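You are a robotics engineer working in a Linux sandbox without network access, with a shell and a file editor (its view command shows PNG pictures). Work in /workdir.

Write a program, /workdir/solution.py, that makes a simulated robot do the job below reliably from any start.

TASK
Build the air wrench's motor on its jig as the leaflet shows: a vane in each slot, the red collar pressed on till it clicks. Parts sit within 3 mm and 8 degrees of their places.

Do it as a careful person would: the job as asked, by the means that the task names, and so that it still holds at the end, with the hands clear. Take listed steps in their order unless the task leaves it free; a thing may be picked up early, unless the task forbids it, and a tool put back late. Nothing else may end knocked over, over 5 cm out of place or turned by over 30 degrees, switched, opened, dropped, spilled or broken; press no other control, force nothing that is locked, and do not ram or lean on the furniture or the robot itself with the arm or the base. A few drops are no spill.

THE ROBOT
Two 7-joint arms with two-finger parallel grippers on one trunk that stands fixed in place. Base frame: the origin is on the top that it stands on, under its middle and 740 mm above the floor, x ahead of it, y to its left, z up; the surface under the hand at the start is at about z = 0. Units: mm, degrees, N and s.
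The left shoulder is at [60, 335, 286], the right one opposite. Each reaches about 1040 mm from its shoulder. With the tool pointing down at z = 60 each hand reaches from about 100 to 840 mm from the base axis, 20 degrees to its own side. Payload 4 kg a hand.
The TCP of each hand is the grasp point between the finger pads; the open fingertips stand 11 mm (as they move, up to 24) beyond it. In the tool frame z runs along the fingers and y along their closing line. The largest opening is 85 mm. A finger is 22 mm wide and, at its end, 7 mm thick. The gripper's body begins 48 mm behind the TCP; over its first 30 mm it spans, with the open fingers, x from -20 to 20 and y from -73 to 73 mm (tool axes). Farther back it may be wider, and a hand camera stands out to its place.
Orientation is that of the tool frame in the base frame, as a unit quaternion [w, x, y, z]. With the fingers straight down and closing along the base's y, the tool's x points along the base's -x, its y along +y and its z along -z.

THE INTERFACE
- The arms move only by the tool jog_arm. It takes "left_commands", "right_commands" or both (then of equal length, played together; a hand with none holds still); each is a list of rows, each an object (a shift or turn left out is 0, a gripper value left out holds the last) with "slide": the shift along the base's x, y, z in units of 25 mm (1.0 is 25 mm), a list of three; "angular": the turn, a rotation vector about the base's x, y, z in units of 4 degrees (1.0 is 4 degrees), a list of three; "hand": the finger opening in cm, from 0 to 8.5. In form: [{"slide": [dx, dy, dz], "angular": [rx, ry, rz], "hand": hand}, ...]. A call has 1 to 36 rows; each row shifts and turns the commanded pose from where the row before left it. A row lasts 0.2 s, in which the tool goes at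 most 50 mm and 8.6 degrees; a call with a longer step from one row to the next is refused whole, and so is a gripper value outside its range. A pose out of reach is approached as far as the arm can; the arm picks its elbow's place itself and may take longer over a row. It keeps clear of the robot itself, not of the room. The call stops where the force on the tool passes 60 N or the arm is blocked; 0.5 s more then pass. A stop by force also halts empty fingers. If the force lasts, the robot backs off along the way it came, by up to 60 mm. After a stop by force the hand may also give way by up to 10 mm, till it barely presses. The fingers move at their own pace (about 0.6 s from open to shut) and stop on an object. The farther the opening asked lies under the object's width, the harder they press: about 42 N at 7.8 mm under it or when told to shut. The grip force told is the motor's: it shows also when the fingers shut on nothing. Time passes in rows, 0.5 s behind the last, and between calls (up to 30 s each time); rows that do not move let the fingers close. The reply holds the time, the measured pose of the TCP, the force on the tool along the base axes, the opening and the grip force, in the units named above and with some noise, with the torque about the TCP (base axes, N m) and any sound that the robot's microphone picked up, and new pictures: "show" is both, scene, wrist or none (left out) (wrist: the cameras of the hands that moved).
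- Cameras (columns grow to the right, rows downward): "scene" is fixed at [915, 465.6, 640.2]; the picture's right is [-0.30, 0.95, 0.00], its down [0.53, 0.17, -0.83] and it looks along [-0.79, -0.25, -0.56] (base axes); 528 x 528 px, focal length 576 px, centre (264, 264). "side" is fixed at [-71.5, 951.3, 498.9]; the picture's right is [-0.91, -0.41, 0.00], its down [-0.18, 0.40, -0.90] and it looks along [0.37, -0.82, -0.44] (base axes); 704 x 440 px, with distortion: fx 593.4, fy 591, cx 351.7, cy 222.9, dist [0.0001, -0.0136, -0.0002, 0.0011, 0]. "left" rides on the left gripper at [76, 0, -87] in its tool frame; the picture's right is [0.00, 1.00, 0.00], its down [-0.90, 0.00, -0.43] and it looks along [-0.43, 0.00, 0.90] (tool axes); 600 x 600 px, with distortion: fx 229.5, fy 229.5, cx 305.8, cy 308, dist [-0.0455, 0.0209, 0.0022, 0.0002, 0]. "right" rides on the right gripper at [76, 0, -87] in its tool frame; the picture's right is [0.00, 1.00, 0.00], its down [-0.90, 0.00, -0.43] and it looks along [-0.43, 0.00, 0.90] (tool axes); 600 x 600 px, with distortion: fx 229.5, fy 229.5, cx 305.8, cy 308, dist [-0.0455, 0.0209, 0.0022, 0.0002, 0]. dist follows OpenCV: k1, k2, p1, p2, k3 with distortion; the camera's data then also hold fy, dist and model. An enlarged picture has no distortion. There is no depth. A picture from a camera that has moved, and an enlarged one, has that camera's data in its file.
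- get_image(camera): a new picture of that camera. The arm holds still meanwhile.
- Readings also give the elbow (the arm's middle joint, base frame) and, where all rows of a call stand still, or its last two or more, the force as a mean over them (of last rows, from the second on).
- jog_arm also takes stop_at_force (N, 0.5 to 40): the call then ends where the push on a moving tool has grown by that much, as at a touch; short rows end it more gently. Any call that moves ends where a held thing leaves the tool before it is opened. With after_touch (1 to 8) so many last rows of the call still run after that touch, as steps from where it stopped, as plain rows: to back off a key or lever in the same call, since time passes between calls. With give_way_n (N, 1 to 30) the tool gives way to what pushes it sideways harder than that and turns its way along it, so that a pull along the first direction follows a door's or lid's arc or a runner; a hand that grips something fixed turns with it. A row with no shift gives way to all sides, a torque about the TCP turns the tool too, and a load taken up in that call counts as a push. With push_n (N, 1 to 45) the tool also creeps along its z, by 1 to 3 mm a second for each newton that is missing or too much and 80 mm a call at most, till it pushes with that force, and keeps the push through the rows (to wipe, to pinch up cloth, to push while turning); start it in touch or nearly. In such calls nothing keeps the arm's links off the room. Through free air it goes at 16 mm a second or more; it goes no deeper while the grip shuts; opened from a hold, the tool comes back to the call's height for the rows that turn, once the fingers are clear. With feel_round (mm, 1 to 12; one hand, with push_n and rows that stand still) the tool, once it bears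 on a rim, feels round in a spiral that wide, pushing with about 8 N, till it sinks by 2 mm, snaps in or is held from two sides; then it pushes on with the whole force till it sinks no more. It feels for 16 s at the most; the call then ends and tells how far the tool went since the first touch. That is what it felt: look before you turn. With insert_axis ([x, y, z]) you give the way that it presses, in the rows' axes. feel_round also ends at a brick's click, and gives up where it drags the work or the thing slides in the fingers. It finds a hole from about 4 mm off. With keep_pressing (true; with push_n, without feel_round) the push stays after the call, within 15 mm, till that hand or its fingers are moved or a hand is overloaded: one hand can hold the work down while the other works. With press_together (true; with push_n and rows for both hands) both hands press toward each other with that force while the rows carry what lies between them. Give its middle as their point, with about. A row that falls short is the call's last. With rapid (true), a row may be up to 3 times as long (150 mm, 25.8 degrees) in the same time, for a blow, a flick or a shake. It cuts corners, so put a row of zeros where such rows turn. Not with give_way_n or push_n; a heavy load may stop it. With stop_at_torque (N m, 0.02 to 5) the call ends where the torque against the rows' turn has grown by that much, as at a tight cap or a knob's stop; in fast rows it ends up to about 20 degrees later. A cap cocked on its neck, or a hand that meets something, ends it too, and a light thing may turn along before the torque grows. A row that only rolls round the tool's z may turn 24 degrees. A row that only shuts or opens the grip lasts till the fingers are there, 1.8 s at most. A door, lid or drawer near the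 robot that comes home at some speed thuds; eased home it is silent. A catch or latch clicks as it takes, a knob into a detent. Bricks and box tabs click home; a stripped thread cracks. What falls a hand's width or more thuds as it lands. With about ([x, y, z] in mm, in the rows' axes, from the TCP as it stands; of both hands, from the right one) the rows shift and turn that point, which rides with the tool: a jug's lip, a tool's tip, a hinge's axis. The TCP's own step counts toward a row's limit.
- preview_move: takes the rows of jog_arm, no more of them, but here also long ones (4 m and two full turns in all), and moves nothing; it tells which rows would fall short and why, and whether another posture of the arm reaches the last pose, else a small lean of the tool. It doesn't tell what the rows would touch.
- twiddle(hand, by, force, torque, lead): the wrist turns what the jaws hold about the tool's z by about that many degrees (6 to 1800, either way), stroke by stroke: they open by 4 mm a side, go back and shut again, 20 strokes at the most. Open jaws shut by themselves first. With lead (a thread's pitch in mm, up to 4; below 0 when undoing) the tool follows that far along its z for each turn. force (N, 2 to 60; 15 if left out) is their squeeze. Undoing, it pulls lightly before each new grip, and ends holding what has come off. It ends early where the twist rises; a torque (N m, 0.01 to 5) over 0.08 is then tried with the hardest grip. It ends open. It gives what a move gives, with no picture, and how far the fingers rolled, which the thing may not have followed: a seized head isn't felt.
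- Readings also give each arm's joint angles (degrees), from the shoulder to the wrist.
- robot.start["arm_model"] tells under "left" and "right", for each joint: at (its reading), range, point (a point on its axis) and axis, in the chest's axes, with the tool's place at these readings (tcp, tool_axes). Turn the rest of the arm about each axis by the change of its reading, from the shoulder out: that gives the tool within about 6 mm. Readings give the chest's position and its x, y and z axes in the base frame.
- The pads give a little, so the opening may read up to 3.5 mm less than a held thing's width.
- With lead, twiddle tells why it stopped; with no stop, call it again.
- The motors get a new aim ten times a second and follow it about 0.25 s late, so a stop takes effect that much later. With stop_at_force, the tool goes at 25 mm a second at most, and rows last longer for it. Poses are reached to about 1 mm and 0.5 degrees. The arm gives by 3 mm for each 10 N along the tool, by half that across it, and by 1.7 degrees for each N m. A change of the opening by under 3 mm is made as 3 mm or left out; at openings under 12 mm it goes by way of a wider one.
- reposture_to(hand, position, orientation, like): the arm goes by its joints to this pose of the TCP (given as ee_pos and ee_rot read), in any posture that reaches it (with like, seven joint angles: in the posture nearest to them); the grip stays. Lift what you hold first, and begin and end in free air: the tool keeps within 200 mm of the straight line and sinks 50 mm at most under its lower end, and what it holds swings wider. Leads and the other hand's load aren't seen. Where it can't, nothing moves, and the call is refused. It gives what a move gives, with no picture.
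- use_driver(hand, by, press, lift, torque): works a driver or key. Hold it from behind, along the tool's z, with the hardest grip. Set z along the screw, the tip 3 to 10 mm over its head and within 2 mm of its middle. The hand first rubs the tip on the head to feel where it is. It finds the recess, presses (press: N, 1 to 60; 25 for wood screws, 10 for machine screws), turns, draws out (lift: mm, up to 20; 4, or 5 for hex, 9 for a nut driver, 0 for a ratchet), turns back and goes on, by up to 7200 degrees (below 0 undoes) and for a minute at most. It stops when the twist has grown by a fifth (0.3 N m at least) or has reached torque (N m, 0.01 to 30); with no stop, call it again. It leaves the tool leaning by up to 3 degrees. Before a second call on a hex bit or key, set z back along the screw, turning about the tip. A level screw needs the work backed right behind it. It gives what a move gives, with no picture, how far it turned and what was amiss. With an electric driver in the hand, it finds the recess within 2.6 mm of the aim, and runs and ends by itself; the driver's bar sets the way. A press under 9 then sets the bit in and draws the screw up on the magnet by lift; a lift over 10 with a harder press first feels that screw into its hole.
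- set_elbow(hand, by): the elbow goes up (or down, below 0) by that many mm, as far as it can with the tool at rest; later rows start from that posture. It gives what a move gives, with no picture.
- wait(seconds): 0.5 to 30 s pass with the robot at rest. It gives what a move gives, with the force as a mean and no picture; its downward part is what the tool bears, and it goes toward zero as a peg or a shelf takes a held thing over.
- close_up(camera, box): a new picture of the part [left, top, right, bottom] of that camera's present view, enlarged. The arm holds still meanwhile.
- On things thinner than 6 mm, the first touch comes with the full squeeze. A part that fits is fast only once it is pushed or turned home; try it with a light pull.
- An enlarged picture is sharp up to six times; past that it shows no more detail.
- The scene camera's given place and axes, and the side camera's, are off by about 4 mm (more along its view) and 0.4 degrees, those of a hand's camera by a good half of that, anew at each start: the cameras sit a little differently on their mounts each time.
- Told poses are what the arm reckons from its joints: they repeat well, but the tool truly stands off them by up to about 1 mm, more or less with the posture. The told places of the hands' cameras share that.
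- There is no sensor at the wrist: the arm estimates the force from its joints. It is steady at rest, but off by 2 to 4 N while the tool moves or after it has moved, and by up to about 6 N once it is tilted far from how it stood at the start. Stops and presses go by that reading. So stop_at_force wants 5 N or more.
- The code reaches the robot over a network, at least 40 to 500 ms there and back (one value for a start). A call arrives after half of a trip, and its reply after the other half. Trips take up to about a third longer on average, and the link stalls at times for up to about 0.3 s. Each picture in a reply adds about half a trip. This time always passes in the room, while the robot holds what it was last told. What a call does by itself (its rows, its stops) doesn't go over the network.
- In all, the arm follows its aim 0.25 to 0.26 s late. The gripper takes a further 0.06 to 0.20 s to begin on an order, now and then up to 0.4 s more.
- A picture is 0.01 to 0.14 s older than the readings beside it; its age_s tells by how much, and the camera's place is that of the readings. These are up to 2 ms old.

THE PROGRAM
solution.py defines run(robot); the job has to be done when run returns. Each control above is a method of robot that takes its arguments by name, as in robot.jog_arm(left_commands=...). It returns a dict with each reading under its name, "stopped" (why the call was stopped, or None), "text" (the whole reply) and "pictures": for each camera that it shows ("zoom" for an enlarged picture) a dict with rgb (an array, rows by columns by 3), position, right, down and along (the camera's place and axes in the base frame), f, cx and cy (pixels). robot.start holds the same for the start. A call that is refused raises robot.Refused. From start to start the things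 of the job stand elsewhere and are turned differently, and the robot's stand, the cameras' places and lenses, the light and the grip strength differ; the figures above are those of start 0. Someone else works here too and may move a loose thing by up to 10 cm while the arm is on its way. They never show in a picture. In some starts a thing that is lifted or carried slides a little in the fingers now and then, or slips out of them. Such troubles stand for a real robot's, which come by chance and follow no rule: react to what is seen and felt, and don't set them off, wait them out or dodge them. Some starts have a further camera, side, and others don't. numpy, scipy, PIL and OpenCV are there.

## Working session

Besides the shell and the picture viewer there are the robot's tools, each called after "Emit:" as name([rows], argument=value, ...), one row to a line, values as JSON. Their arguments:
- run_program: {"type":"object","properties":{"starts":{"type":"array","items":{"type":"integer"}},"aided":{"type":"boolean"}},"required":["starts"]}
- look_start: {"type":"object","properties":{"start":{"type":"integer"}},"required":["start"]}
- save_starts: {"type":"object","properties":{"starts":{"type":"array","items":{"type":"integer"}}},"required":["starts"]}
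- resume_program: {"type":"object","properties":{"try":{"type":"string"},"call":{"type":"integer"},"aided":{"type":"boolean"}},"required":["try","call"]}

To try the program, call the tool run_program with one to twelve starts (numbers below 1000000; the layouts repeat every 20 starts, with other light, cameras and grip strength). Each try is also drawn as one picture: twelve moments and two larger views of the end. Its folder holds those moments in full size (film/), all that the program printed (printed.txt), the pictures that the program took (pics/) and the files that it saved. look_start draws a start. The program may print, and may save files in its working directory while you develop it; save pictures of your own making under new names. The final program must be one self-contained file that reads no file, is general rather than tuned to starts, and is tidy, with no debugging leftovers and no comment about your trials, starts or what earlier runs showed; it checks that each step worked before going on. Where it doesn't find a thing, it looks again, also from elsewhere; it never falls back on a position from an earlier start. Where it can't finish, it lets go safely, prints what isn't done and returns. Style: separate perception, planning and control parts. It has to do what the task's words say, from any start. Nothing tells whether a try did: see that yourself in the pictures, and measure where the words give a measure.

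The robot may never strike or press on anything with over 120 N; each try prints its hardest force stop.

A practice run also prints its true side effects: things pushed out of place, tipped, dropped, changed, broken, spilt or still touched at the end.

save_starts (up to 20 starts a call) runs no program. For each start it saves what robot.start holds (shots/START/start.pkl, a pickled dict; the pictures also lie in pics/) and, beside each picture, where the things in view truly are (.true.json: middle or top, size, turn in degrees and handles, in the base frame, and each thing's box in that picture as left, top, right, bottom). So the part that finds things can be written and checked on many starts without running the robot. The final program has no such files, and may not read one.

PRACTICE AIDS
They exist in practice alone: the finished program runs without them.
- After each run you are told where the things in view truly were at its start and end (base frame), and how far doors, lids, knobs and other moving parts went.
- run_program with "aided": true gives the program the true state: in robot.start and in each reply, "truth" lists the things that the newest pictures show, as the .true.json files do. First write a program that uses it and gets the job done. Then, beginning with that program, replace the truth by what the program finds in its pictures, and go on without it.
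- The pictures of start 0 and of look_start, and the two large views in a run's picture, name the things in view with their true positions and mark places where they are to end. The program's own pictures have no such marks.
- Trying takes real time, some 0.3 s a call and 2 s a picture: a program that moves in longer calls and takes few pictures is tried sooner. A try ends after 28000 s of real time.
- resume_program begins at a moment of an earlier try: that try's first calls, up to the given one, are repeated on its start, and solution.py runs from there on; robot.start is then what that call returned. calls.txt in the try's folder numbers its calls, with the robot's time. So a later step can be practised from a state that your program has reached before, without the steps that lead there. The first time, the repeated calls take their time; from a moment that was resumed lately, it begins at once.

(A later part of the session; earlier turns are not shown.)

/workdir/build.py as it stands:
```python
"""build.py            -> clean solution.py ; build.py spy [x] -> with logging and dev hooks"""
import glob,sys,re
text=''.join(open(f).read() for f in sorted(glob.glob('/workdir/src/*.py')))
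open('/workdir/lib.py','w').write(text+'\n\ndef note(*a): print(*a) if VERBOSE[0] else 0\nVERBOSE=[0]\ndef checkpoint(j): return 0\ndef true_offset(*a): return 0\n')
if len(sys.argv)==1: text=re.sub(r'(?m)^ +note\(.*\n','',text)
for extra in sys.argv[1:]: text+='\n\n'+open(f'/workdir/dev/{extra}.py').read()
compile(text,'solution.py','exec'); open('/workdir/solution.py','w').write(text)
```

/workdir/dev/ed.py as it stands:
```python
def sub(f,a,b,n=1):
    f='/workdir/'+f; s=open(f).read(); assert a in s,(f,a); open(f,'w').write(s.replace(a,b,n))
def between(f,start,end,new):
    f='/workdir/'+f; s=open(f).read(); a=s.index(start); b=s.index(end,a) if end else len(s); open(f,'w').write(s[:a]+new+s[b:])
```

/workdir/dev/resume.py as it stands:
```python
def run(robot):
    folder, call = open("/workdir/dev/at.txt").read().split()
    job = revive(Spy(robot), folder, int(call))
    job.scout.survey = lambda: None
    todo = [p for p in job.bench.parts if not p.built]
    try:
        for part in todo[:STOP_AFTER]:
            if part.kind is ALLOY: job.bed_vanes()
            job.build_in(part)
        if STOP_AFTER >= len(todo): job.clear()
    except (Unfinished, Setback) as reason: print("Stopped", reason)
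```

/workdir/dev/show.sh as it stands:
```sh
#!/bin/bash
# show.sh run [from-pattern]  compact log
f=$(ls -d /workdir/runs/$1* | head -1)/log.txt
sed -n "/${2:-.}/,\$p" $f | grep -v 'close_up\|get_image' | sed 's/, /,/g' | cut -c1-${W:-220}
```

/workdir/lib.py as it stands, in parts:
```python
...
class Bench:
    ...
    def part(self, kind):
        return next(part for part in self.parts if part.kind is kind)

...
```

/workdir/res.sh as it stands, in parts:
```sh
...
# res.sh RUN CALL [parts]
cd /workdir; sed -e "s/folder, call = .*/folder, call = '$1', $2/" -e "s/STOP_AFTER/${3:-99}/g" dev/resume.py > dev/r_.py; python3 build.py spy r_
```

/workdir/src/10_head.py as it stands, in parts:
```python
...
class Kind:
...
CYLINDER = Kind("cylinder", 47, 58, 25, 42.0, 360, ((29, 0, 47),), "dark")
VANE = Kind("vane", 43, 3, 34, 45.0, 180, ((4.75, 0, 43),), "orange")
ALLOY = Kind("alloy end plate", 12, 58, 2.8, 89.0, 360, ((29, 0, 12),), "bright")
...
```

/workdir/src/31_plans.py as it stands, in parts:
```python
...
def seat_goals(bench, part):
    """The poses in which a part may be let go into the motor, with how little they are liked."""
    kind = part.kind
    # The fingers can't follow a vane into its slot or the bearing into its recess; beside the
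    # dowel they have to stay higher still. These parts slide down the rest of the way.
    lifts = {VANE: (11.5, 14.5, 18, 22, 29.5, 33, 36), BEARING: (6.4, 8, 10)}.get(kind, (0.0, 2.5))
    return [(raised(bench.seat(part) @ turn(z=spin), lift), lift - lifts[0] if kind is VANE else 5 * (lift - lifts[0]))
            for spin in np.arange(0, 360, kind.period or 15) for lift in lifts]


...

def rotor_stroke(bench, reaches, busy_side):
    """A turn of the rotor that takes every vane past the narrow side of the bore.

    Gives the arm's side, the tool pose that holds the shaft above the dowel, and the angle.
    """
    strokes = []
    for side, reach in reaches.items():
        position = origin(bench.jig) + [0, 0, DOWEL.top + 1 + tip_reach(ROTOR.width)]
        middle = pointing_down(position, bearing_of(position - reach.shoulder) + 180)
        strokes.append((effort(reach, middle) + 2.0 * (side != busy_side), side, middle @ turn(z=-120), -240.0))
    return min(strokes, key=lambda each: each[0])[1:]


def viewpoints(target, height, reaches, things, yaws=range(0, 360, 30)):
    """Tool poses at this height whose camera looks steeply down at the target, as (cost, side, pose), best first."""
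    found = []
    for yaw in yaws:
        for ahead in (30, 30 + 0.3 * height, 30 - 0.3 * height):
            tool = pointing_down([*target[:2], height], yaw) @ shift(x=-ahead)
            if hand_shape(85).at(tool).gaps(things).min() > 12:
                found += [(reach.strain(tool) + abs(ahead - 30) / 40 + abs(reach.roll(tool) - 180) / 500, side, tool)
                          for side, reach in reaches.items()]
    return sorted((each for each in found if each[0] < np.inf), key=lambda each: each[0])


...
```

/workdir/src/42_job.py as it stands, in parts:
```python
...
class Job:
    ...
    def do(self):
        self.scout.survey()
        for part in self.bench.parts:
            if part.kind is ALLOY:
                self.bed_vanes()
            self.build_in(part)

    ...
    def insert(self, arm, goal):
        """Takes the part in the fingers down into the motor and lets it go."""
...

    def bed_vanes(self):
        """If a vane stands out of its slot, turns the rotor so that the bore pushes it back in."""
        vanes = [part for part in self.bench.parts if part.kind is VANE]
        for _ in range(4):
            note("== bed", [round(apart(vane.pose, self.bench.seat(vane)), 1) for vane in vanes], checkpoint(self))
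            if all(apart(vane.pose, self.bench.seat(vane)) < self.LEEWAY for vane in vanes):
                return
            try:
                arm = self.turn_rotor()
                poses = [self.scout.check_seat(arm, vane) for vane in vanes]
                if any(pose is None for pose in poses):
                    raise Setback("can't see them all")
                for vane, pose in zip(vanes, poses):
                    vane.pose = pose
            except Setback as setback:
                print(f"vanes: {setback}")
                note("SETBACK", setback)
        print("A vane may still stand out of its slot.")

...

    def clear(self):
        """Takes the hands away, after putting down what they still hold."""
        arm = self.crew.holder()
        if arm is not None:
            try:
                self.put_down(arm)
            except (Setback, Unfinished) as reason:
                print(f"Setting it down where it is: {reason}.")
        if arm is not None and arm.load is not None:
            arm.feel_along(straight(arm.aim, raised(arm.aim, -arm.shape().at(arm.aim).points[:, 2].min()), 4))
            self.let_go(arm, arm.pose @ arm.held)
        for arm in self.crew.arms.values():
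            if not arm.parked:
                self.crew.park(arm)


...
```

View /workdir/v/a.png

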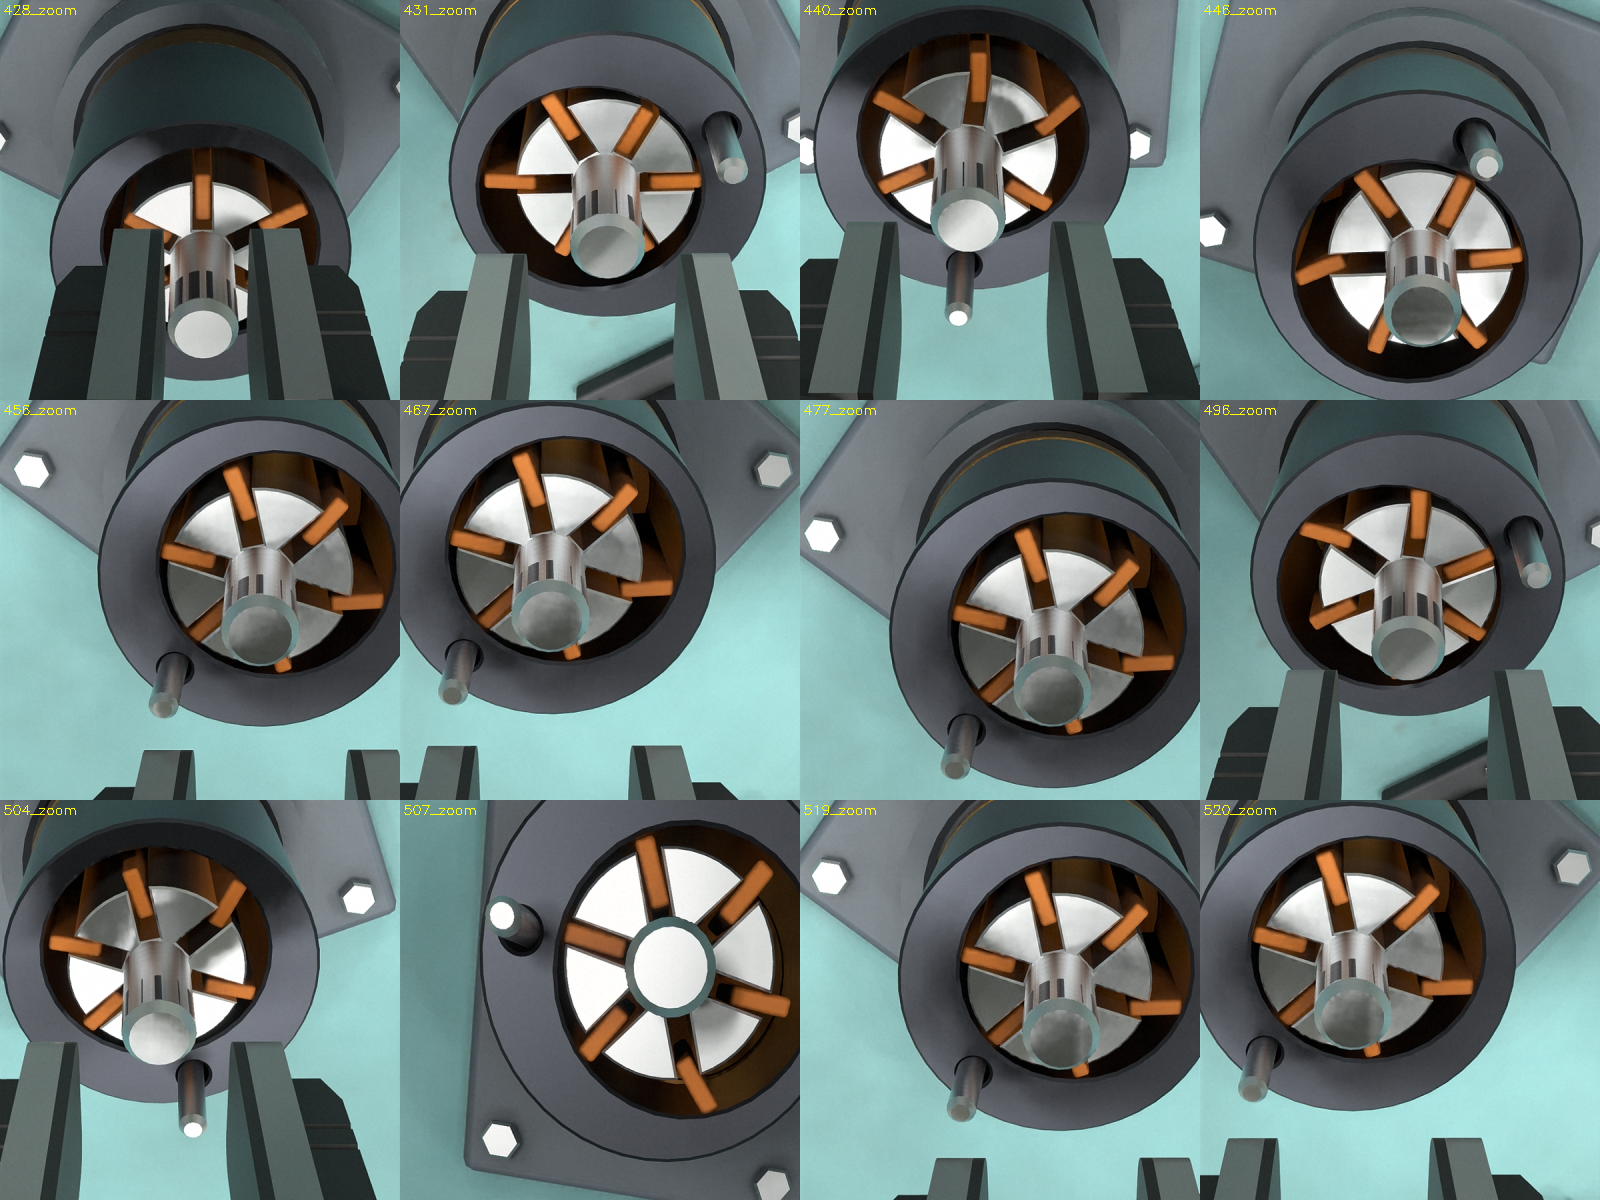

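```bash
cd /workdir && W=330 dev/show.sh 021 | sed -n 1,150p | sed 's/ q \[[^]]*\]//' | cut -c1-300
```

```text
== vane 30 @219 cpu 0 [('long dow',268.0,9.0,60.0,-89.0,1),('bronze e',245.0,10.0,38.0,-90.0,0),('slotted ',245.0,11.0,73.0,91.0,0),('motor cy',245.0,10.0,66.0,-92.0,0)]
plan left 26.8 lean 0 goal [254.48  16.4   74.5 ]
  #221 t336.8 r n29   [87.1,-692.4,221.3] F [0.4,-1.1,-0.3] w 67.6  
  #222 t338.8 reposture_to  [87.6,-692.0,220.5] 
  #224 t347.0 l n36  1.7 [442.6,99.4,169.9] F [-1.6,-1.2,1.3] w 17.2  
  #225 t350.4 l n14  1.7 [199.8,-267.0,149.8] F [-0.9,0.3,-0.9] w 17.2  
  #226 t351.3 l n1   [198.2,-267.9,152.7] F [-2.2,-0.5,-1.6] w 17.2  
  #227 t353.1 set_elbow 44.69 [198.3,-267.9,153.1] 
  #228 t354.1 l n2   [199.0,-267.5,89.9] F [-1.2,-0.2,1.4] w 17.2  
confirm [ 200.11 -260.56    8.  ] 89.94 was [ 199.11 -260.      8.  ] -269.88 fit 1.0 colours 1.0
  #231 t356.0 l n4   [200.0,-266.8,81.8] F [-0.3,0.5,0.3] w 17.2  
  #232 t358.0 l n7 {'stop_at_force': 7.0}  [200.1,-266.7,66.7] F [-1.2,0.1,0.3] w 17.2  
  #233 t359.2 l n1  0.0 [200.0,-266.8,66.9] F [-1.1,0.1,0.6] w 2.8  
  #234 t360.6 l n4   [199.9,-267.1,87.6] F [0.5,0.8,-1.2] w 2.8  
hold [-7.55 -0.27 59.14] moved [-0.98 -0.27  0.27] [ 0.31 -1.27 -0.  ] fit 1.0 at [ 199.98 -259.88   28.42] 0.95
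  #237 t362.7 l n5   [199.6,-266.2,186.8] F [-0.8,-0.4,-1.7] w 2.8  
  #238 t363.9 l n3   [199.4,-266.1,91.8] F [-0.6,-0.9,0.9] w 2.8  
hold [-8.87 -0.13 61.01] moved [-1.31  0.14  1.87] [ 0.14 -1.7   0.  ] fit 1.0 at [ 199.02 -258.44   30.63] 1.83
  #240 t365.6 l n4   [199.3,-265.5,87.8] F [-0.3,0.4,-0.3] w 2.8  
  #241 t367.6 l n12 {'stop_at_force': 7.0}  [199.5,-265.7,81.3] F [-1.0,-1.1,1.1] w 2.8 stopped in row 7 (left hand): TOUCH 
SETBACK it met something as it was put down
  #242 t368.8 l n3   [199.4,-265.8,81.3] F [-0.9,-1.3,0.8] w 2.8  
== vane 30 @242 cpu 1 [('long dow',268.0,9.0,60.0,-89.0,1),('bronze e',245.0,10.0,38.0,-90.0,0),('slotted ',245.0,11.0,73.0,91.0,0),('motor cy',245.0,10.0,66.0,-92.0,0)]
  #244 t373.8 l n21   [224.3,-0.7,189.8] F [-2.2,-1.4,1.8] w 2.8  
  #245 t374.6 l n1   [225.1,0.1,183.5] F [-1.3,0.8,-0.3] w 2.8  
hold [-7.71 -0.35 59.11] moved [ 1.15 -0.21 -1.9 ] [-0.16  1.42 -0.  ] fit 1.0 at [221.2   -2.08 124.06] 1.59
mark rotor [0.43 0.11 0.  ] 0.9 fit 0.85
  #248 t376.9 l n5   [260.1,20.5,183.2] F [0.0,0.8,-0.4] w 2.8  
  #249 t378.7 l n6   [260.3,19.8,150.3] F [-0.7,-0.4,1.1] w 2.8  
  #250 t380.5 l n6 {'stop_at_force': 7.0}  [260.4,19.6,143.8] F [-2.3,-1.2,0.2] w 2.8  
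  #251 t382.3 l n6 {'stop_at_force': 7.0}  [260.0,20.1,136.0] F [-1.8,-1.3,-0.9] w 2.8  
  #252 t383.8 l n4 {'stop_at_force': 7.0}  [259.9,20.2,133.8] F [-1.9,-1.4,-1.8] w 2.8  
lowered [254.66  17.04  74.5 ] [255.05  16.86  74.5 ]
  #253 t385.0 l n1  1.2 [260.0,20.2,133.9] F [-1.8,-0.7,-1.5] w 12.0  
  #254 t386.4 l n4   [260.3,20.2,153.6] F [-1.4,-0.4,-1.2] w 12.0  
seat [-16.79  -0.22  17.87] [-0.23 11.5   0.  ] fit 1.0
== vane -30 @255 cpu 2 [('long dow',268.0,9.0,60.0,-89.0,1),('bronze e',245.0,10.0,38.0,-90.0,0),('slotted ',245.0,11.0,73.0,91.0,0),('motor cy',245.0,10.0,66.0,-92.0,0),('fibre va',254.0,17.0,67.0,30.0,0)]
plan left 23.5 lean 0 goal [254.5   4.8  74.5]
  #257 t390.9 l n15  1.7 [199.4,-236.6,152.7] F [-1.2,-1.3,-0.6] w 16.8  
  #258 t391.9 l n2   [199.1,-237.5,90.5] F [-0.9,-0.5,1.5] w 16.8  
confirm [ 200.01 -230.48    8.  ] -269.59 was [ 199.04 -230.      8.  ] -269.88 fit 0.94 colours 1.0
  #261 t393.8 l n4   [199.4,-237.6,81.7] F [-1.1,0.2,-1.0] w 16.8  
  #262 t395.9 l n7 {'stop_at_force': 7.0}  [199.8,-237.2,66.6] F [-0.3,-0.6,-1.4] w 16.8  
  #263 t397.1 l n1  0.0 [199.8,-237.2,66.5] F [-0.5,-0.4,-0.5] w 2.8  
  #264 t398.5 l n4   [199.3,-237.1,87.5] F [-0.1,-0.7,0.5] w 2.8  
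hold [-6.39 -0.25 56.66] moved [ 0.33 -0.25 -1.84] [ 0.13  0.43 -0.  ] fit 1.0 at [ 199.4  -230.79   30.83] 0.51
  #267 t400.5 l n5   [198.8,-236.7,185.1] F [-0.5,-2.1,-0.6] w 2.8  
  #268 t401.7 l n3   [198.4,-236.8,90.2] F [-1.5,-1.3,0.5] w 2.8  
hold [-8.19 -0.54 60.16] moved [-1.8  -0.29  3.5 ] [ 0.3 -2.4  0. ] fit 1.0 at [ 198.67 -228.19   30.1 ] 2.38
  #270 t403.4 l n4   [198.8,-235.5,86.0] F [-0.8,-0.4,-0.3] w 2.8  
  #271 t405.4 l n12 {'stop_at_force': 7.0}  [199.1,-236.0,80.7] F [-1.8,-1.9,1.2] w 2.8 stopped in row 7 (left hand): TOUCH 
SETBACK it met something as it was put down
  #272 t406.6 l n3   [199.1,-236.0,80.7] F [-1.8,-2.0,0.9] w 2.8  
== vane -30 @272 cpu 3 [('long dow',268.0,9.0,60.0,-89.0,1),('bronze e',245.0,10.0,38.0,-90.0,0),('slotted ',245.0,11.0,73.0,91.0,0),('motor cy',245.0,10.0,66.0,-92.0,0),('fibre va',254.0,17.0,67.0,30.0,0)]
  #274 t410.2 l n13   [224.5,22.4,188.6] F [-1.7,-0.1,-1.0] w 2.8  
  #275 t411.0 l n1   [224.8,21.3,182.1] F [-0.9,-0.1,-0.2] w 2.8  
hold [-9.01  0.17 60.4 ] moved [-0.83  0.71  0.24] [-0.39 -1.04  0.  ] fit 1.0 at [218.23  24.04 121.45] 1.33
mark rotor [0.08 0.18 0.  ] 1.36 fit 0.93
  #278 t413.2 l n5   [260.2,2.2,181.8] F [-1.9,-0.7,-0.4] w 2.8  
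  #279 t415.1 l n6   [260.2,2.0,151.6] F [-1.0,1.4,-0.8] w 2.8  
  #280 t416.9 l n6 {'stop_at_force': 7.0}  [259.5,2.1,145.9] F [-1.3,2.4,0.8] w 2.8  
  #281 t418.7 l n6 {'stop_at_force': 7.0}  [259.7,2.0,138.2] F [-0.9,-0.9,0.1] w 2.8  
  #282 t420.1 l n4 {'stop_at_force': 7.0}  [259.5,2.1,136.1] F [-0.5,-0.8,0.1] w 2.8  
lowered [254.45   4.92  75.3 ] [254.74   4.84  74.5 ]
  #283 t421.1 l n1  1.2 [259.5,2.1,136.1] F [-0.4,-0.8,0.1] w 12.0  
  #284 t422.6 l n4   [259.9,2.0,154.0] F [-0.3,-1.8,-1.9] w 12.0  
seat [-2.03  0.15 -7.19] [-0.06  5.29 -0.  ] fit 1.0
== vane 90 @285 cpu 3 [('long dow',268.0,9.0,60.0,-89.0,1),('bronze e',245.0,10.0,38.0,-90.0,0),('slotted ',245.0,11.0,73.0,90.0,0),('motor cy',245.0,10.0,66.0,-92.0,0),('fibre va',256.0,4.0,67.0,-29.0,0),('fibre va',254.0,16.0,67.0,30.0,0)]
plan left 11.4 lean 0 goal [244.42  22.18  56.5 ]
  #287 t425.7 l n8  1.7 [198.8,-207.2,152.6] F [-0.5,-0.8,-2.4] w 16.8  
  #288 t426.7 l n2   [198.9,-207.1,89.8] F [0.9,-0.4,0.2] w 16.8  
confirm [ 200.04 -200.6     8.  ] -269.81 was [ 198.97 -200.      8.  ] -269.88 fit 0.91 colours 1.0
  #291 t428.6 l n4   [200.0,-207.8,81.5] F [-1.6,-0.1,0.5] w 16.8  
  #292 t430.4 l n6 {'stop_at_force': 7.0}  [199.7,-207.4,66.6] F [-1.9,0.5,0.2] w 16.8  
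  #293 t431.4 l n1  0.0 [199.7,-207.4,66.8] F [-1.8,0.4,0.5] w 3.2  
  #294 t432.9 l n4   [200.2,-208.0,87.4] F [-1.6,-1.7,-0.6] w 2.8  
  #296 t439.1 l n27   [243.8,-11.0,187.3] F [-2.0,0.6,0.2] w 2.8  
  #297 t439.9 l n1   [244.4,-11.5,181.1] F [0.3,0.8,1.1] w 2.8  
hold [-7.8  -0.78 59.91] moved [-1.   -0.78  1.11] [ 0.31 -1.29  0.  ] fit 1.0 at [243.86 -19.38 121.2 ] 1.37
mark rotor [0.43 0.21 0.  ] 0.24 fit 0.8
  #300 t442.1 l n5   [245.7,30.0,181.1] F [0.3,-0.1,-1.2] w 2.8  
  #301 t444.0 l n6   [244.8,30.0,151.1] F [-1.1,-1.9,0.0] w 2.8  
  #302 t445.8 l n6 {'stop_at_force': 7.0}  [245.2,29.7,144.6] F [-1.6,0.3,0.1] w 2.8  
  #303 t447.6 l n6 {'stop_at_force': 7.0}  [245.1,29.8,136.7] F [0.2,-0.3,1.5] w 2.8  
  #304 t449.4 l n6 {'stop_at_force': 7.0}  [244.9,30.0,130.2] F [-0.8,-0.4,-0.6] w 2.8  
  #305 t451.7 l n8 {'stop_at_force': 7.0}  [245.4,30.4,116.5] F [-0.9,-1.0,-0.1] w 2.8  
lowered [245.02  24.04  56.41] [244.69  23.57  56.5 ]
  #306 t452.7 l n1  1.2 [245.4,30.4,116.5] F [-0.9,-1.0,0.0] w 12.0  
  #307 t454.5 l n6   [245.0,29.9,153.2] F [-1.3,-0.2,0.4] w 12.0  
seat [-2.34 -0.22 28.39] [ -0.06 -16.25   0.  ] fit 1.0
== vane -90 @308 cpu 4 [('long dow',268.0,9.0,60.0,-89.0,1),('bronze e',245.0,10.0,38.0,-90.0,0),('slotted ',245.0,11.0,73.0,90.0,0),('motor cy',245.0,10.0,66.0,-92.0,0),('fibre va',244.0,25.0,67.0,90.0,0),('fibre va',256.0,4.0,67.0,-29.0,0),('fibre va',254.0,16.0,67.0,30.0,0)]
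plan left 9.0 lean 0 goal [244.46  -1.02  56.5 ]
  #310 t460.7 l n23  1.7 [198.8,-177.0,152.1] F [-0.8,0.2,-2.0] w 16.8  
  #311 t461.7 l n2   [197.9,-177.4,89.5] F [-0.2,-1.0,-0.5] w 16.8  
confirm [ 200.08 -170.66    8.  ] -269.82 was [ 198.91 -170.      8.  ] -269.88 fit 0.93 colours 1.0
  #314 t463.5 l n4   [199.9,-177.9,81.5] F [0.1,-1.1,-1.1] w 16.8  
  #315 t465.4 l n6 {'stop_at_force': 7.0}  [200.2,-177.3,66.3] F [-1.3,0.8,1.4] w 16.8  
  #316 t466.4 l n1  0.0 [200.2,-177.3,66.3] F [-1.4,1.0,1.4] w 2.8  
  #317 t467.8 l n4   [199.9,-178.0,86.3] F [1.3,-1.3,-1.0] w 2.8  
  #319 t470.8 l n11   [244.6,32.3,186.3] F [0.0,-1.2,0.4] w 2.8  
  #320 t471.6 l n1   [244.5,32.0,180.1] F [-1.4,0.2,0.6] w 2.8  
hold [-7.74 -0.05 57.95] moved [-1.1  -0.05 -0.34] [ 0.09 -1.44 -0.  ] fit 1.0 at [244.28  39.82 122.16] 1.53
mark rotor [ 0.42 -0.06  0.  ] 0.55 fit 0.98
  #323 t473.8 l n5   [245.0,-7.8,180.0] F [-0.8,1.3,-1.1] w 2.8  
  #324 t475.7 l n6   [245.0,-8.5,149.5] F [-0.6,0.1,-0.6] w 2.8  
  #325 t477.5 l n6 {'stop_at_force': 7.0}  [245.2,-8.4,142.9] F [0.4,-0.5,0.8] w 2.8  
  #326 t479.3 l n6 {'stop_at_force': 7.0}  [244.8,-8.1,135.4] F [-0.3,-0.5,-0.8] w 2.8  
  #327 t481.1 l n6 {'stop_at_force': 7.0}  [245.0,-8.3,128.8] F [-0.1,-1.0,0.1] w 2.8  
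  #328 t483.2 l n7 {'stop_at_force': 7.0}  [244.7,-8.1,117.6] F [-0.8,-0.3,-0.3] w 2.8  
lowered [244.57  -1.67  59.49] [244.86  -1.86  59.5 ]
  #329 t484.4 l n1  1.2 [244.7,-8.0,117.7] F [-1.0,-0.2,-0.2] w 12.0  
  #330 t486.0 l n5   [245.4,-7.8,153.0] F [-1.8,0.0,-0.9] w 12.0  
seat [-7.28  0.4  14.4 ] [ 0.41  1.04 -0.  ] fit 1.0
== vane 150 @331 cpu 5 [('long dow',268.0,9.0,60.0,-89.0,1),('bronze e',245.0,10.0,38.0,-90.0,0),('slotted ',245.0,11.0,73.0,90.0,0),('motor cy',245.0,10.0,66.0,-92.0,0),('fibre va',244.0,-2.0,67.0,-90.0,0),('fibre va',244.0,25.0,67.0,90.0,0),('fibre va',256.0,4.0,67.0,-29.0,0),('fibre va',254.0,16.
plan left 10.4 lean 0 goal [234.38  16.36  59.5 ]
  #333 t488.6 l n5  1.7 [199.3,-147.1,151.9] F [0.6,0.3,-1.2] w 16.8  
  #334 t489.6 l n2   [198.2,-147.4,89.1] F [0.8,0.0,1.3] w 16.8  
confirm [ 200.19 -140.42    8.  ] -269.7 was [ 198.84 -140.      8.  ] -269.88 fit 0.86 colours 1.0
  #337 t491.4 l n4   [200.2,-146.5,81.1] F [-0.3,-1.0,0.1] w 16.8  
  #338 t493.2 l n6 {'stop_at_force': 7.0}  [200.3,-147.4,66.1] F [-0.5,-0.8,-0.7] w 16.8  
  #339 t494.3 l n1  0.0 [200.3,-147.4,66.2] F [-0.3,-0.8,-0.5] w 2.8  
  #340 t495.7 l n4   [200.3,-147.3,85.5] F [-1.2,-0.9,-0.7] w 2.8  
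  #342 t500.5 l n20   [263.0,0.5,186.1] F [0.1,-1.8,-0.8] w 2.8  
  #343 t502.6 set_elbow 54.12 [262.7,-0.0,186.2] 
  #344 t503.4 l n1   [262.4,0.0,179.7] F [-1.5,0.7,-0.9] w 2.8  
hold [-7.98  0.2  58.79] moved [-0.74  0.2   0.62] [ 0.02 -0.98 -0.  ] fit 1.0 at [269.29  -3.85 120.9 ] 0.91
mark rotor [0.16 0.27 0.  ] 0.66 fit 0.81
  #347 t505.6 l n5   [226.7,20.1,179.9] F [-0.3,-0.8,-1.0] w 2.8  
  #348 t507.4 l n6   [227.4,20.0,150.1] F [-0.1,0.0,0.5] w 2.8  
  #349 t509.3 l n6 {'stop_at_force': 7.0}  [226.9,20.7,143.2] F [-1.0,-0.6,0.0] w 2.8  
  #350 t511.1 l n6 {'stop_at_force': 7.0}  [227.3,20.2,136.0] F [-0.6,-1.1,1.0] w 2.8  
  #351 t512.9 l n6 {'stop_at_force': 7.0}  [227.5,20.0,129.8] F [-1.2,1.3,1.1] w 2.8  
  #352 t515.0 l n7 {'stop_at_force': 7.0}  [227.0,20.4,118.3] F [-1.1,2.4,2.0] w 2.8  
lowered [233.27  16.95  59.41] [233.52  17.17  59.5 ]
  #353 t516.0 l n1  1.2 [227.0,20.4,118.4] F [-1.1,2.4,2.1] w 12.0  
  #354 t517.6 l n5   [227.1,20.7,153.0] F [-1.6,-0.9,0.0] w 12.0  
seat [-1.06 -0.48 29.55] [ -0.04 -18.86  -0.  ] fit 0.95
== vane -150 @355 cpu 6 [('long dow',268.0,9.0,60.0,-89.0,1),('bronze e',245.0,10.0,38.0,-90.0,0),('slotted ',245.0,10.0,73.0,90.0,0),('motor cy',245.0,10.0,66.0,-92.0,0),('fibre va',230.0,19.0,67.0,147.0,0),('fibre va',244.0,-2.0,67.0,-90.0,0),('fibre va',244.0,25.0,67.0,90.0,0),('fibre va',256.0,4
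plan left 9.5 lean 0 goal [234.41   4.76  59.5 ]
  #357 t522.3 l n15  1.7 [199.0,-117.4,152.2] F [-1.8,-0.6,-1.0] w 16.8  
  #358 t523.3 l n2   [199.6,-117.5,89.4] F [-0.1,-0.6,-1.3] w 16.8  
confirm [ 199.92 -110.9     8.  ] -269.95 was [ 198.78 -110.      8.  ] -269.88 fit 0.88 colours 1.0
  #361 t525.2 l n4   [199.6,-117.8,81.7] F [-1.1,-0.7,0.1] w 16.8  
  #362 t527.2 l n7 {'stop_at_force': 7.0}  [199.5,-117.3,66.4] F [-1.8,0.9,-0.3] w 16.8  
  #363 t528.4 l n1  0.0 [199.8,-117.5,66.4] F [-1.9,-0.4,-0.2] w 2.8  
  #364 t529.9 l n4   [199.7,-117.6,86.5] F [1.2,0.6,-0.7] w 2.8  
  #366 t533.3 l n12   [263.2,21.8,186.0] F [-2.3,-0.1,-0.6] w 2.8  
  #367 t534.1 l n1   [263.0,22.0,180.4] F [1.0,-1.2,0.7] w 2.8  
hold [-7.6   0.34 58.18] moved [-1.01  0.34 -0.22] [-0.04 -1.32 -0.  ] fit 1.0 at [269.54  26.05 122.23] 1.4
mark rotor [0.17 0.07 0.  ] 0.69 fit 0.7
```

```bash
cd /workdir && ls start0 start0/pics; cat start0/pics/000_right.json | head -50; cat runs/021_start3/printed.txt | tail -40
```

```text
start0:
pics

start0/pics:
000_left.json
000_left.png
000_right.json
000_right.png
000_scene.json
000_scene.png
000_side.json
000_side.png
{"position": [297.0, 47.0, 338.5], "right": [0.0014, 1.0, 0.0004], "down": [0.9041, -0.0015, 0.4274], "along": [0.4274, -0.0002, -0.9041], "f": 229.5, "cx": 305.8, "cy": 308.0, "fy": 229.5, "dist": [-0.0455, 0.0209, 0.0022, 0.0002, 0], "model": "radial", "age_s": 0.102}vane: it met something as it was put down
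vane: it met something as it was put down
collar: the fingers didn't close on it
collar: the fingers didn't close on it
collar: the fingers didn't close on it
collar: the fingers didn't close on it
collar: the fingers didn't close on it
collar: the fingers didn't close on it
collar: the fingers didn't close on it
collar: the fingers didn't close on it
collar: the fingers didn't close on it
Stopped the collar won't go in
```

```bash
cd /workdir && cat dev/ed.py
python3 - <<'E'
import sys; sys.path.insert(0,'dev')
from ed import *
between('src/42_job.py','    def bed_vanes(self):','    def clear(self):','')
sub('src/42_job.py','''            if part.kind is ALLOY:
                self.bed_vanes()
''','')
between('src/31_plans.py','def rotor_stroke(','def viewpoints(','')
sub('src/10_head.py','VANE = Kind("vane", 43, 3, 34,','VANE = Kind("vane", 43, 3, 38.5,')
sub('src/31_plans.py','(11.5, 14.5, 18, 22, 29.5, 33, 36)','(6.8, 9.5, 13, 18, 25, 28.5, 32)')
sub('dev/resume.py','            if part.kind is ALLOY: job.bed_vanes()\n','')
E
grep -n "def clear" -B6 src/42_job.py; grep -n "def viewpoints" -B5 src/31_plans.py; cat /tmp/p1.py
```

```text
def sub(f,a,b,n=1):
    f='/workdir/'+f; s=open(f).read(); assert a in s,(f,a); open(f,'w').write(s.replace(a,b,n))
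def between(f,start,end,new):
    f='/workdir/'+f; s=open(f).read(); a=s.index(start); b=s.index(end,a) if end else len(s); open(f,'w').write(s[:a]+new+s[b:])
216-        arm.rise(TRAVEL_HEIGHT)
217-        if proud > self.LEEWAY or (kind is COLLAR and touched and not arm.clicked):
218-            self.misses["press"] += 1
219-            raise Setback("it isn't home yet")
220-        return proud > -3
221-
222:    def clear(self):
263-        return effort(reach, tool) + tight + abs(reach.roll(tool) - reach.roll(present)) / 100
264-
265-    return min((pointing_down(top + [0, 0, tip_reach(opening)], heading(present) + spin) for spin in range(0, 360, 15)), key=cost)
266-
267-
268:def viewpoints(target, height, reaches, things, yaws=range(0, 360, 30)):
import sys; sys.path.insert(0,'/workdir/dev')
from tools import *
N={DOWEL:'long dowel',BRONZE:'bronze end plate',ROTOR:'slotted rotor',CYLINDER:'motor cylinder',ALLOY:'alloy end plate',BEARING:'rotor bearing',COLLAR:'snap collar'}
reaches={'left':Reach([60,330,286]),'right':Reach([60,-330,286])}
def bench_of(s):
    T,jig=truth(s); b=Bench([r.shoulder for r in reaches.values()])
    L=T['leaflet']
    b.fixtures=dict(jig=jig,rack=jig@shift(-45,-195),stand=jig@shift(70,180),leaflet=upright([*L['centre'][:2],0],L['yaw']+90)@shift(-96.5))
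    k=0
    for p in b.parts:
        if p.kind is VANE: p.pose=jig@shift(-45,-120-30*k,8)@turn(z=90); k+=1
        else:
            t=T[N[p.kind]]; p.pose=upright([*t['centre'][:2],8 if p.kind is DOWEL else 0],t['yaw']+90)
    return b
if __name__=='__main__':
  for s in map(int,sys.argv[1:]):
    b=bench_of(s); side=None; out=[]; t0=time.time()
    for p in b.parts:
        R=transfers(b,p,seat_goals(b,p),reaches,side)
        if not R: out.append(f'{p.kind.name[:4]}:NONE')
        else:
            t=R[0]; side=t.side; pick=p.pose@t.grasp; place=t.goal@t.grasp
            body=hand_shape(p.kind.width)+part_shape(p.kind).at(inverse(t.grasp))
            r=route(reaches[side],pick,reaches[side].roll(pick),raised(place,60),body,b.things(p),35)
            out.append(f"{p.kind.name[:4]}:{side[0]}{t.cost:.0f}"+(f"/l{180-tilt_of(t.grasp):.0f}" if tilt_of(t.grasp)<179 else '')+('^' if t.goal[2,3]>70 and p.kind is VANE else '')+('' if r else '/NOROUTE'))
        p.pose=b.seat(p); p.built=True
    print(s,' '.join(out),f'{time.time()-t0:.0f}s',flush=True)
```

```bash
cd /workdir && python3 build.py spy && (timeout 500 python3 /tmp/p1.py 0 1 2 3 4 5 6 7 8 9 > /tmp/o1 2>&1 & timeout 500 python3 /tmp/p1.py 10 11 12 13 14 15 16 17 18 19 > /tmp/o2 2>&1; wait); cat /tmp/o1 /tmp/o2
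```

```text
0 dowe:l3 bron:l12 roto:l1 cyli:l3 vane:l25 vane:l25 vane:l9 vane:l9 vane:r9 vane:r8 allo:r3 bear:r12/l10 coll:r8 10s
1 dowe:l2 bron:r7 roto:l11/l10 cyli:l1 vane:l24 vane:l24 vane:r8 vane:r9 vane:r6 vane:r8 allo:l5 bear:l4 coll:l14/l10 10s
2 dowe:l2 bron:r13/l10 roto:r12/l20 cyli:r1 vane:r23 vane:r23 vane:r6 vane:r9 vane:r6 vane:r8 allo:r2 bear:r4 coll:r5 10s
3 dowe:r2 bron:l7 roto:l0 cyli:r7 vane:r24 vane:r25 vane:l12 vane:l8 vane:l9 vane:l7 allo:r6 bear:r4 coll:r21/l30 9s
4 dowe:r2 bron:r16/l20 roto:r0 cyli:r10/l10 vane:r23 vane:r23 vane:r7 vane:l11 vane:l11 vane:l8 allo:l3 bear:l4 coll:l6 9s
5 dowe:r2 bron:l19/l20 roto:l0 cyli:r10/l10 vane:r24 vane:r25 vane:l12 vane:l8 vane:l9 vane:l7 allo:l4 bear:l4 coll:l5 10s
6 dowe:r2 bron:r10 roto:r0 cyli:r2 vane:r24 vane:r25 vane:l12 vane:l8 vane:l9 vane:l7 allo:l4 bear:l4 coll:l6 9s
7 dowe:l2 bron:r15/l20 roto:r0 cyli:r1 vane:r23 vane:r23 vane:r6 vane:r9 vane:r6 vane:r8 allo:r2 bear:r7 coll:r5 10s
8 dowe:l3 bron:l20/l30 roto:l1 cyli:l3 vane:l25 vane:l25 vane:l9 vane:l9 vane:r9 vane:r8 allo:r3 bear:r17/l10 coll:r6 9s
9 dowe:r2 bron:r16/l20 roto:r0 cyli:r4 vane:r24 vane:r25 vane:l12 vane:l8 vane:l9 vane:l7 allo:l7 bear:l4 coll:l5 9s
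10 dowe:l2 bron:r10 roto:l4 cyli:l1 vane:l24 vane:l24 vane:r8 vane:r9 vane:r6 vane:r8 allo:r4 bear:l18/l10 coll:l5 10s
11 dowe:l2 bron:NONE roto:l2 cyli:l1 vane:l24 vane:l24 vane:r8 vane:r9 vane:r6 vane:r8 allo:r2 bear:r5 coll:l7 10s
12 dowe:l2 bron:l5 roto:l0 cyli:l1 vane:r26 vane:r24 vane:r7 vane:r8 vane:r9 vane:r7 allo:r3 bear:l7 coll:l13/l10 11s
13 dowe:l2 bron:r7 roto:l10/l10 cyli:l3 vane:l24 vane:l24 vane:r8 vane:r9 vane:r6 vane:r8 allo:r3 bear:r4 coll:r7 11s
14 dowe:r2 bron:r5 roto:r7/l10 cyli:r0 vane:r24 vane:r25 vane:l12 vane:l8 vane:l9 vane:l7 allo:l3 bear:l13/l10 coll:r7 9s
15 dowe:r2 bron:r16/l20 roto:r3 cyli:r1 vane:r24 vane:r25 vane:l12 vane:l8 vane:l9 vane:l7 allo:l2 bear:l12/l10 coll:l7 10s
16 dowe:r2 bron:NONE roto:r1 cyli:r1 vane:r24 vane:r25 vane:l12 vane:l8 vane:l9 vane:l7 allo:l13/l10 bear:l10/l10 coll:l6 9s
17 dowe:r2 bron:r5 roto:r2 cyli:r7/l10 vane:r24 vane:r25 vane:l12 vane:l8 vane:l9 vane:l7 allo:l17/l20 bear:l4 coll:l7 10s
18 dowe:l2 bron:r7 roto:l2 cyli:r15/l20 vane:r23 vane:r23 vane:r6 vane:r9 vane:r6 vane:r8 allo:r9/l10 bear:r4 coll:r5 10s
19 dowe:r2 bron:r14/l20 roto:r0 cyli:r14/l20 vane:r24 vane:r25 vane:l12 vane:l8 vane:l9 vane:l7 allo:l2 bear:l4 coll:l14/l10 10s
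```

Emit:
run_program(starts=[0,1,2,4], aided=true)

```text
start 0: the program ran to its end; ended at 172 s after 116 calls; force stops 0; side effects: none; picture: runs/024_start0/film.png
truly, at the start (base frame, mm): long dowel middle [365.0, 410.0, 54.0], turned -90.0 degrees; bronze end plate middle [252.0, 486.0, 8.0], turned 124.0 degrees; slotted rotor middle [296.0, 549.0, 40.0], turned -134.0 degrees; motor cylinder middle [403.0, 177.0, 24.0], turned 111.0 degrees; fibre vane middle [250.0, 140.0, 30.0], turned -90.0 degrees; fibre vane middle [250.0, 110.0, 30.0], turned -90.0 degrees; fibre vane middle [250.0, 80.0, 30.0], turned -90.0 degrees; fibre vane middle [250.0, 50.0, 30.0], turned -90.0 degrees; fibre vane middle [250.0, 20.0, 30.0], turned -90.0 degrees; fibre vane middle [250.0, -10.0, 30.0], turned -90.0 degrees; alloy end plate middle [368.0, -44.0, 6.0], turned -114.0 degrees; rotor bearing middle [185.0, 331.0, 4.0], turned -110.0 degrees; snap collar middle [150.0, -83.0, 5.0], turned -5.0 degrees; leaflet middle [575.0, 249.0, 133.0], turned -84.0 degrees
truly, at the end (base frame, mm): long dowel middle [365.0, 410.0, 54.0], turned -90.0 degrees; bronze end plate middle [252.0, 486.0, 8.0], turned 124.0 degrees; slotted rotor middle [296.0, 549.0, 40.0], turned -134.0 degrees; motor cylinder middle [403.0, 177.0, 24.0], turned 111.0 degrees; fibre vane middle [250.0, 140.0, 30.0], turned -90.0 degrees; fibre vane middle [250.0, 110.0, 30.0], turned -90.0 degrees; fibre vane middle [250.0, 80.0, 30.0], turned -90.0 degrees; fibre vane middle [250.0, 50.0, 30.0], turned -90.0 degrees; fibre vane middle [250.0, 20.0, 30.0], turned -90.0 degrees; fibre vane middle [250.0, -10.0, 30.0], turned -90.0 degrees; alloy end plate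 middle [368.0, -44.0, 6.0], turned -114.0 degrees; rotor bearing middle [185.0, 331.0, 4.0], turned -110.0 degrees; snap collar middle [150.0, -83.0, 5.0], turned -5.0 degrees
Stopped: can't find the stand.
Not built in: dowel, bronze end plate, rotor, cylinder, vane, vane, vane, vane, vane, vane, alloy end plate, bearing, collar.

start 1: the program ran to its end; ended at 144 s after 100 calls; force stops 0; side effects: none; picture: runs/024_start1/film.png
truly, at the start (base frame, mm): long dowel middle [365.0, 310.0, 54.0], turned -90.0 degrees; bronze end plate middle [158.0, 142.0, 8.0], turned 23.0 degrees; slotted rotor middle [206.0, 450.0, 40.0], turned -36.0 degrees; motor cylinder middle [424.0, 164.0, 24.0], turned -157.0 degrees; fibre vane middle [250.0, 40.0, 30.0], turned -90.0 degrees; fibre vane middle [250.0, 10.0, 30.0], turned -90.0 degrees; fibre vane middle [250.0, -20.0, 30.0], turned -90.0 degrees; fibre vane middle [250.0, -50.0, 30.0], turned -90.0 degrees; fibre vane middle [250.0, -80.0, 30.0], turned -90.0 degrees; fibre vane middle [250.0, -110.0, 30.0], turned -90.0 degrees; alloy end plate middle [290.0, -256.0, 6.0], turned 174.0 degrees; rotor bearing middle [369.0, -10.0, 4.0], turned 85.0 degrees; snap collar middle [97.0, -42.0, 5.0], turned 149.0 degrees; leaflet middle [591.0, 134.0, 133.0], turned -86.0 degrees
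truly, at the end (base frame, mm): long dowel middle [360.0, 114.0, 2.0], turned 0.0 degrees; bronze end plate middle [158.0, 142.0, 8.0], turned 23.0 degrees; slotted rotor middle [206.0, 450.0, 40.0], turned -36.0 degrees; motor cylinder middle [424.0, 164.0, 24.0], turned -157.0 degrees; fibre vane middle [250.0, 40.0, 30.0], turned -90.0 degrees; fibre vane middle [250.0, 10.0, 30.0], turned -90.0 degrees; fibre vane middle [250.0, -20.0, 30.0], turned -90.0 degrees; fibre vane middle [250.0, -50.0, 30.0], turned -90.0 degrees; fibre vane middle [250.0, -80.0, 30.0], turned -90.0 degrees; fibre vane middle [250.0, -110.0, 30.0], turned -90.0 degrees; alloy end plate middle [290.0, -256.0, 6.0], turned 174.0 degrees; rotor bearing middle [369.0, -10.0, 4.0], turned 85.0 degrees; snap collar middle [97.0, -42.0, 5.0], turned 149.0 degrees
dowel: it isn't in the motor
dowel: it isn't where it was
Stopped: there is no way to take the dowel.
Not built in: dowel, bronze end plate, rotor, cylinder, vane, vane, vane, vane, vane, vane, alloy end plate, bearing, collar.

start 2: the program ran to its end; ended at 538 s after 437 calls; force stops 0; side effects: none; picture: runs/024_start2/film.png
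truly, at the start (base frame, mm): long dowel middle [365.0, 310.0, 54.0], turned -90.0 degrees; bronze end plate middle [131.0, -10.0, 8.0], turned 95.0 degrees; slotted rotor middle [162.0, 379.0, 40.0], turned -31.0 degrees; motor cylinder middle [424.0, 228.0, 24.0], turned -158.0 degrees; fibre vane middle [250.0, 40.0, 30.0], turned -90.0 degrees; fibre vane middle [250.0, 10.0, 30.0], turned -90.0 degrees; fibre vane middle [250.0, -20.0, 30.0], turned -90.0 degrees; fibre vane middle [250.0, -50.0, 30.0], turned -90.0 degrees; fibre vane middle [250.0, -80.0, 30.0], turned -90.0 degrees; fibre vane middle [250.0, -110.0, 30.0], turned -90.0 degrees; alloy end plate middle [402.0, 27.0, 6.0], turned -52.0 degrees; rotor bearing middle [444.0, -176.0, 4.0], turned 177.0 degrees; snap collar middle [310.0, -114.0, 5.0], turned 69.0 degrees; leaflet middle [582.0, 238.0, 133.0], turned -90.0 degrees; tool oil tin middle [657.0, -400.0, 55.0], turned -76.0 degrees
truly, at the end (base frame, mm): long dowel middle [320.0, 159.0, 60.0], turned -118.0 degrees; bronze end plate middle [296.0, 160.0, 38.0], turned -91.0 degrees; slotted rotor middle [295.0, 160.0, 73.0], turned -31.0 degrees; motor cylinder middle [455.0, -80.0, 24.0], turned -73.0 degrees; fibre vane middle [250.0, 40.0, 30.0], turned -90.0 degrees; fibre vane middle [250.0, 10.0, 30.0], turned -90.0 degrees; fibre vane middle [250.0, -20.0, 30.0], turned -90.0 degrees; fibre vane middle [250.0, -50.0, 30.0], turned -90.0 degrees; fibre vane middle [250.0, -80.0, 30.0], turned -90.0 degrees; fibre vane middle [250.0, -110.0, 30.0], turned -90.0 degrees; alloy end plate middle [402.0, 27.0, 6.0], turned -52.0 degrees; rotor bearing middle [444.0, -176.0, 4.0], turned 177.0 degrees; snap collar middle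 [310.0, -114.0, 5.0], turned 69.0 degrees
cylinder: it sticks on its way down
cylinder: it stands proud
cylinder: it sticks on its way down
cylinder: it stands proud
cylinder: it didn't go in
cylinder: it didn't go in
cylinder: it didn't go in
cylinder: it didn't go in
cylinder: it didn't go in
cylinder: it didn't go in
cylinder: it didn't go in
cylinder: it didn't go in
Stopped: the cylinder won't go in.
Not built in: cylinder, vane, vane, vane, vane, vane, vane, alloy end plate, bearing, collar.

start 4: the program ran to its end; ended at 404 s after 306 calls; force stops 0; side effects: none; picture: runs/024_start4/film.png
truly, at the start (base frame, mm): long dowel middle [265.0, 260.0, 54.0], turned -90.0 degrees; bronze end plate middle [139.0, 215.0, 8.0], turned -170.0 degrees; slotted rotor middle [322.0, 175.0, 40.0], turned 31.0 degrees; motor cylinder middle [89.0, 123.0, 24.0], turned 168.0 degrees; fibre vane middle [150.0, -10.0, 30.0], turned -90.0 degrees; fibre vane middle [150.0, -40.0, 30.0], turned -90.0 degrees; fibre vane middle [150.0, -70.0, 30.0], turned -90.0 degrees; fibre vane middle [150.0, -100.0, 30.0], turned -90.0 degrees; fibre vane middle [150.0, -130.0, 30.0], turned -90.0 degrees; fibre vane middle [150.0, -160.0, 30.0], turned -90.0 degrees; alloy end plate middle [253.0, 19.0, 6.0], turned -109.0 degrees; rotor bearing middle [243.0, -69.0, 4.0], turned 72.0 degrees; snap collar middle [261.0, -175.0, 5.0], turned -57.0 degrees; leaflet middle [500.0, 112.0, 133.0], turned -89.0 degrees; tool oil tin middle [557.0, -450.0, 55.0], turned -76.0 degrees
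truly, at the end (base frame, mm): long dowel middle [218.0, 111.0, 60.0], turned -90.0 degrees; bronze end plate middle [355.0, -169.0, 8.0], turned -90.0 degrees; slotted rotor middle [322.0, 175.0, 40.0], turned 31.0 degrees; motor cylinder middle [89.0, 123.0, 24.0], turned 168.0 degrees; fibre vane middle [150.0, -10.0, 30.0], turned -90.0 degrees; fibre vane middle [150.0, -40.0, 30.0], turned -90.0 degrees; fibre vane middle [150.0, -70.0, 30.0], turned -90.0 degrees; fibre vane middle [150.0, -100.0, 30.0], turned -90.0 degrees; fibre vane middle [150.0, -130.0, 30.0], turned -90.0 degrees; fibre vane middle [150.0, -160.0, 30.0], turned -90.0 degrees; alloy end plate middle [253.0, 19.0, 6.0], turned -109.0 degrees; rotor bearing middle [243.0, -69.0, 4.0], turned 72.0 degrees; snap collar middle [261.0, -175.0, 5.0], turned -57.0 degrees
bronze end plate: the right arm has no way there
bronze end plate: it didn't go in
bronze end plate: it didn't go in
bronze end plate: it didn't go in
bronze end plate: it didn't go in
bronze end plate: it didn't go in
bronze end plate: it didn't go in
bronze end plate: it didn't go in
bronze end plate: it didn't go in
bronze end plate: it didn't go in
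bronze end plate: it didn't go in
bronze end plate: it didn't go in
Stopped: the bronze end plate won't go in.
Not built in: bronze end plate, rotor, cylinder, vane, vane, vane, vane, vane, vane, alloy end plate, bearing, collar.
```

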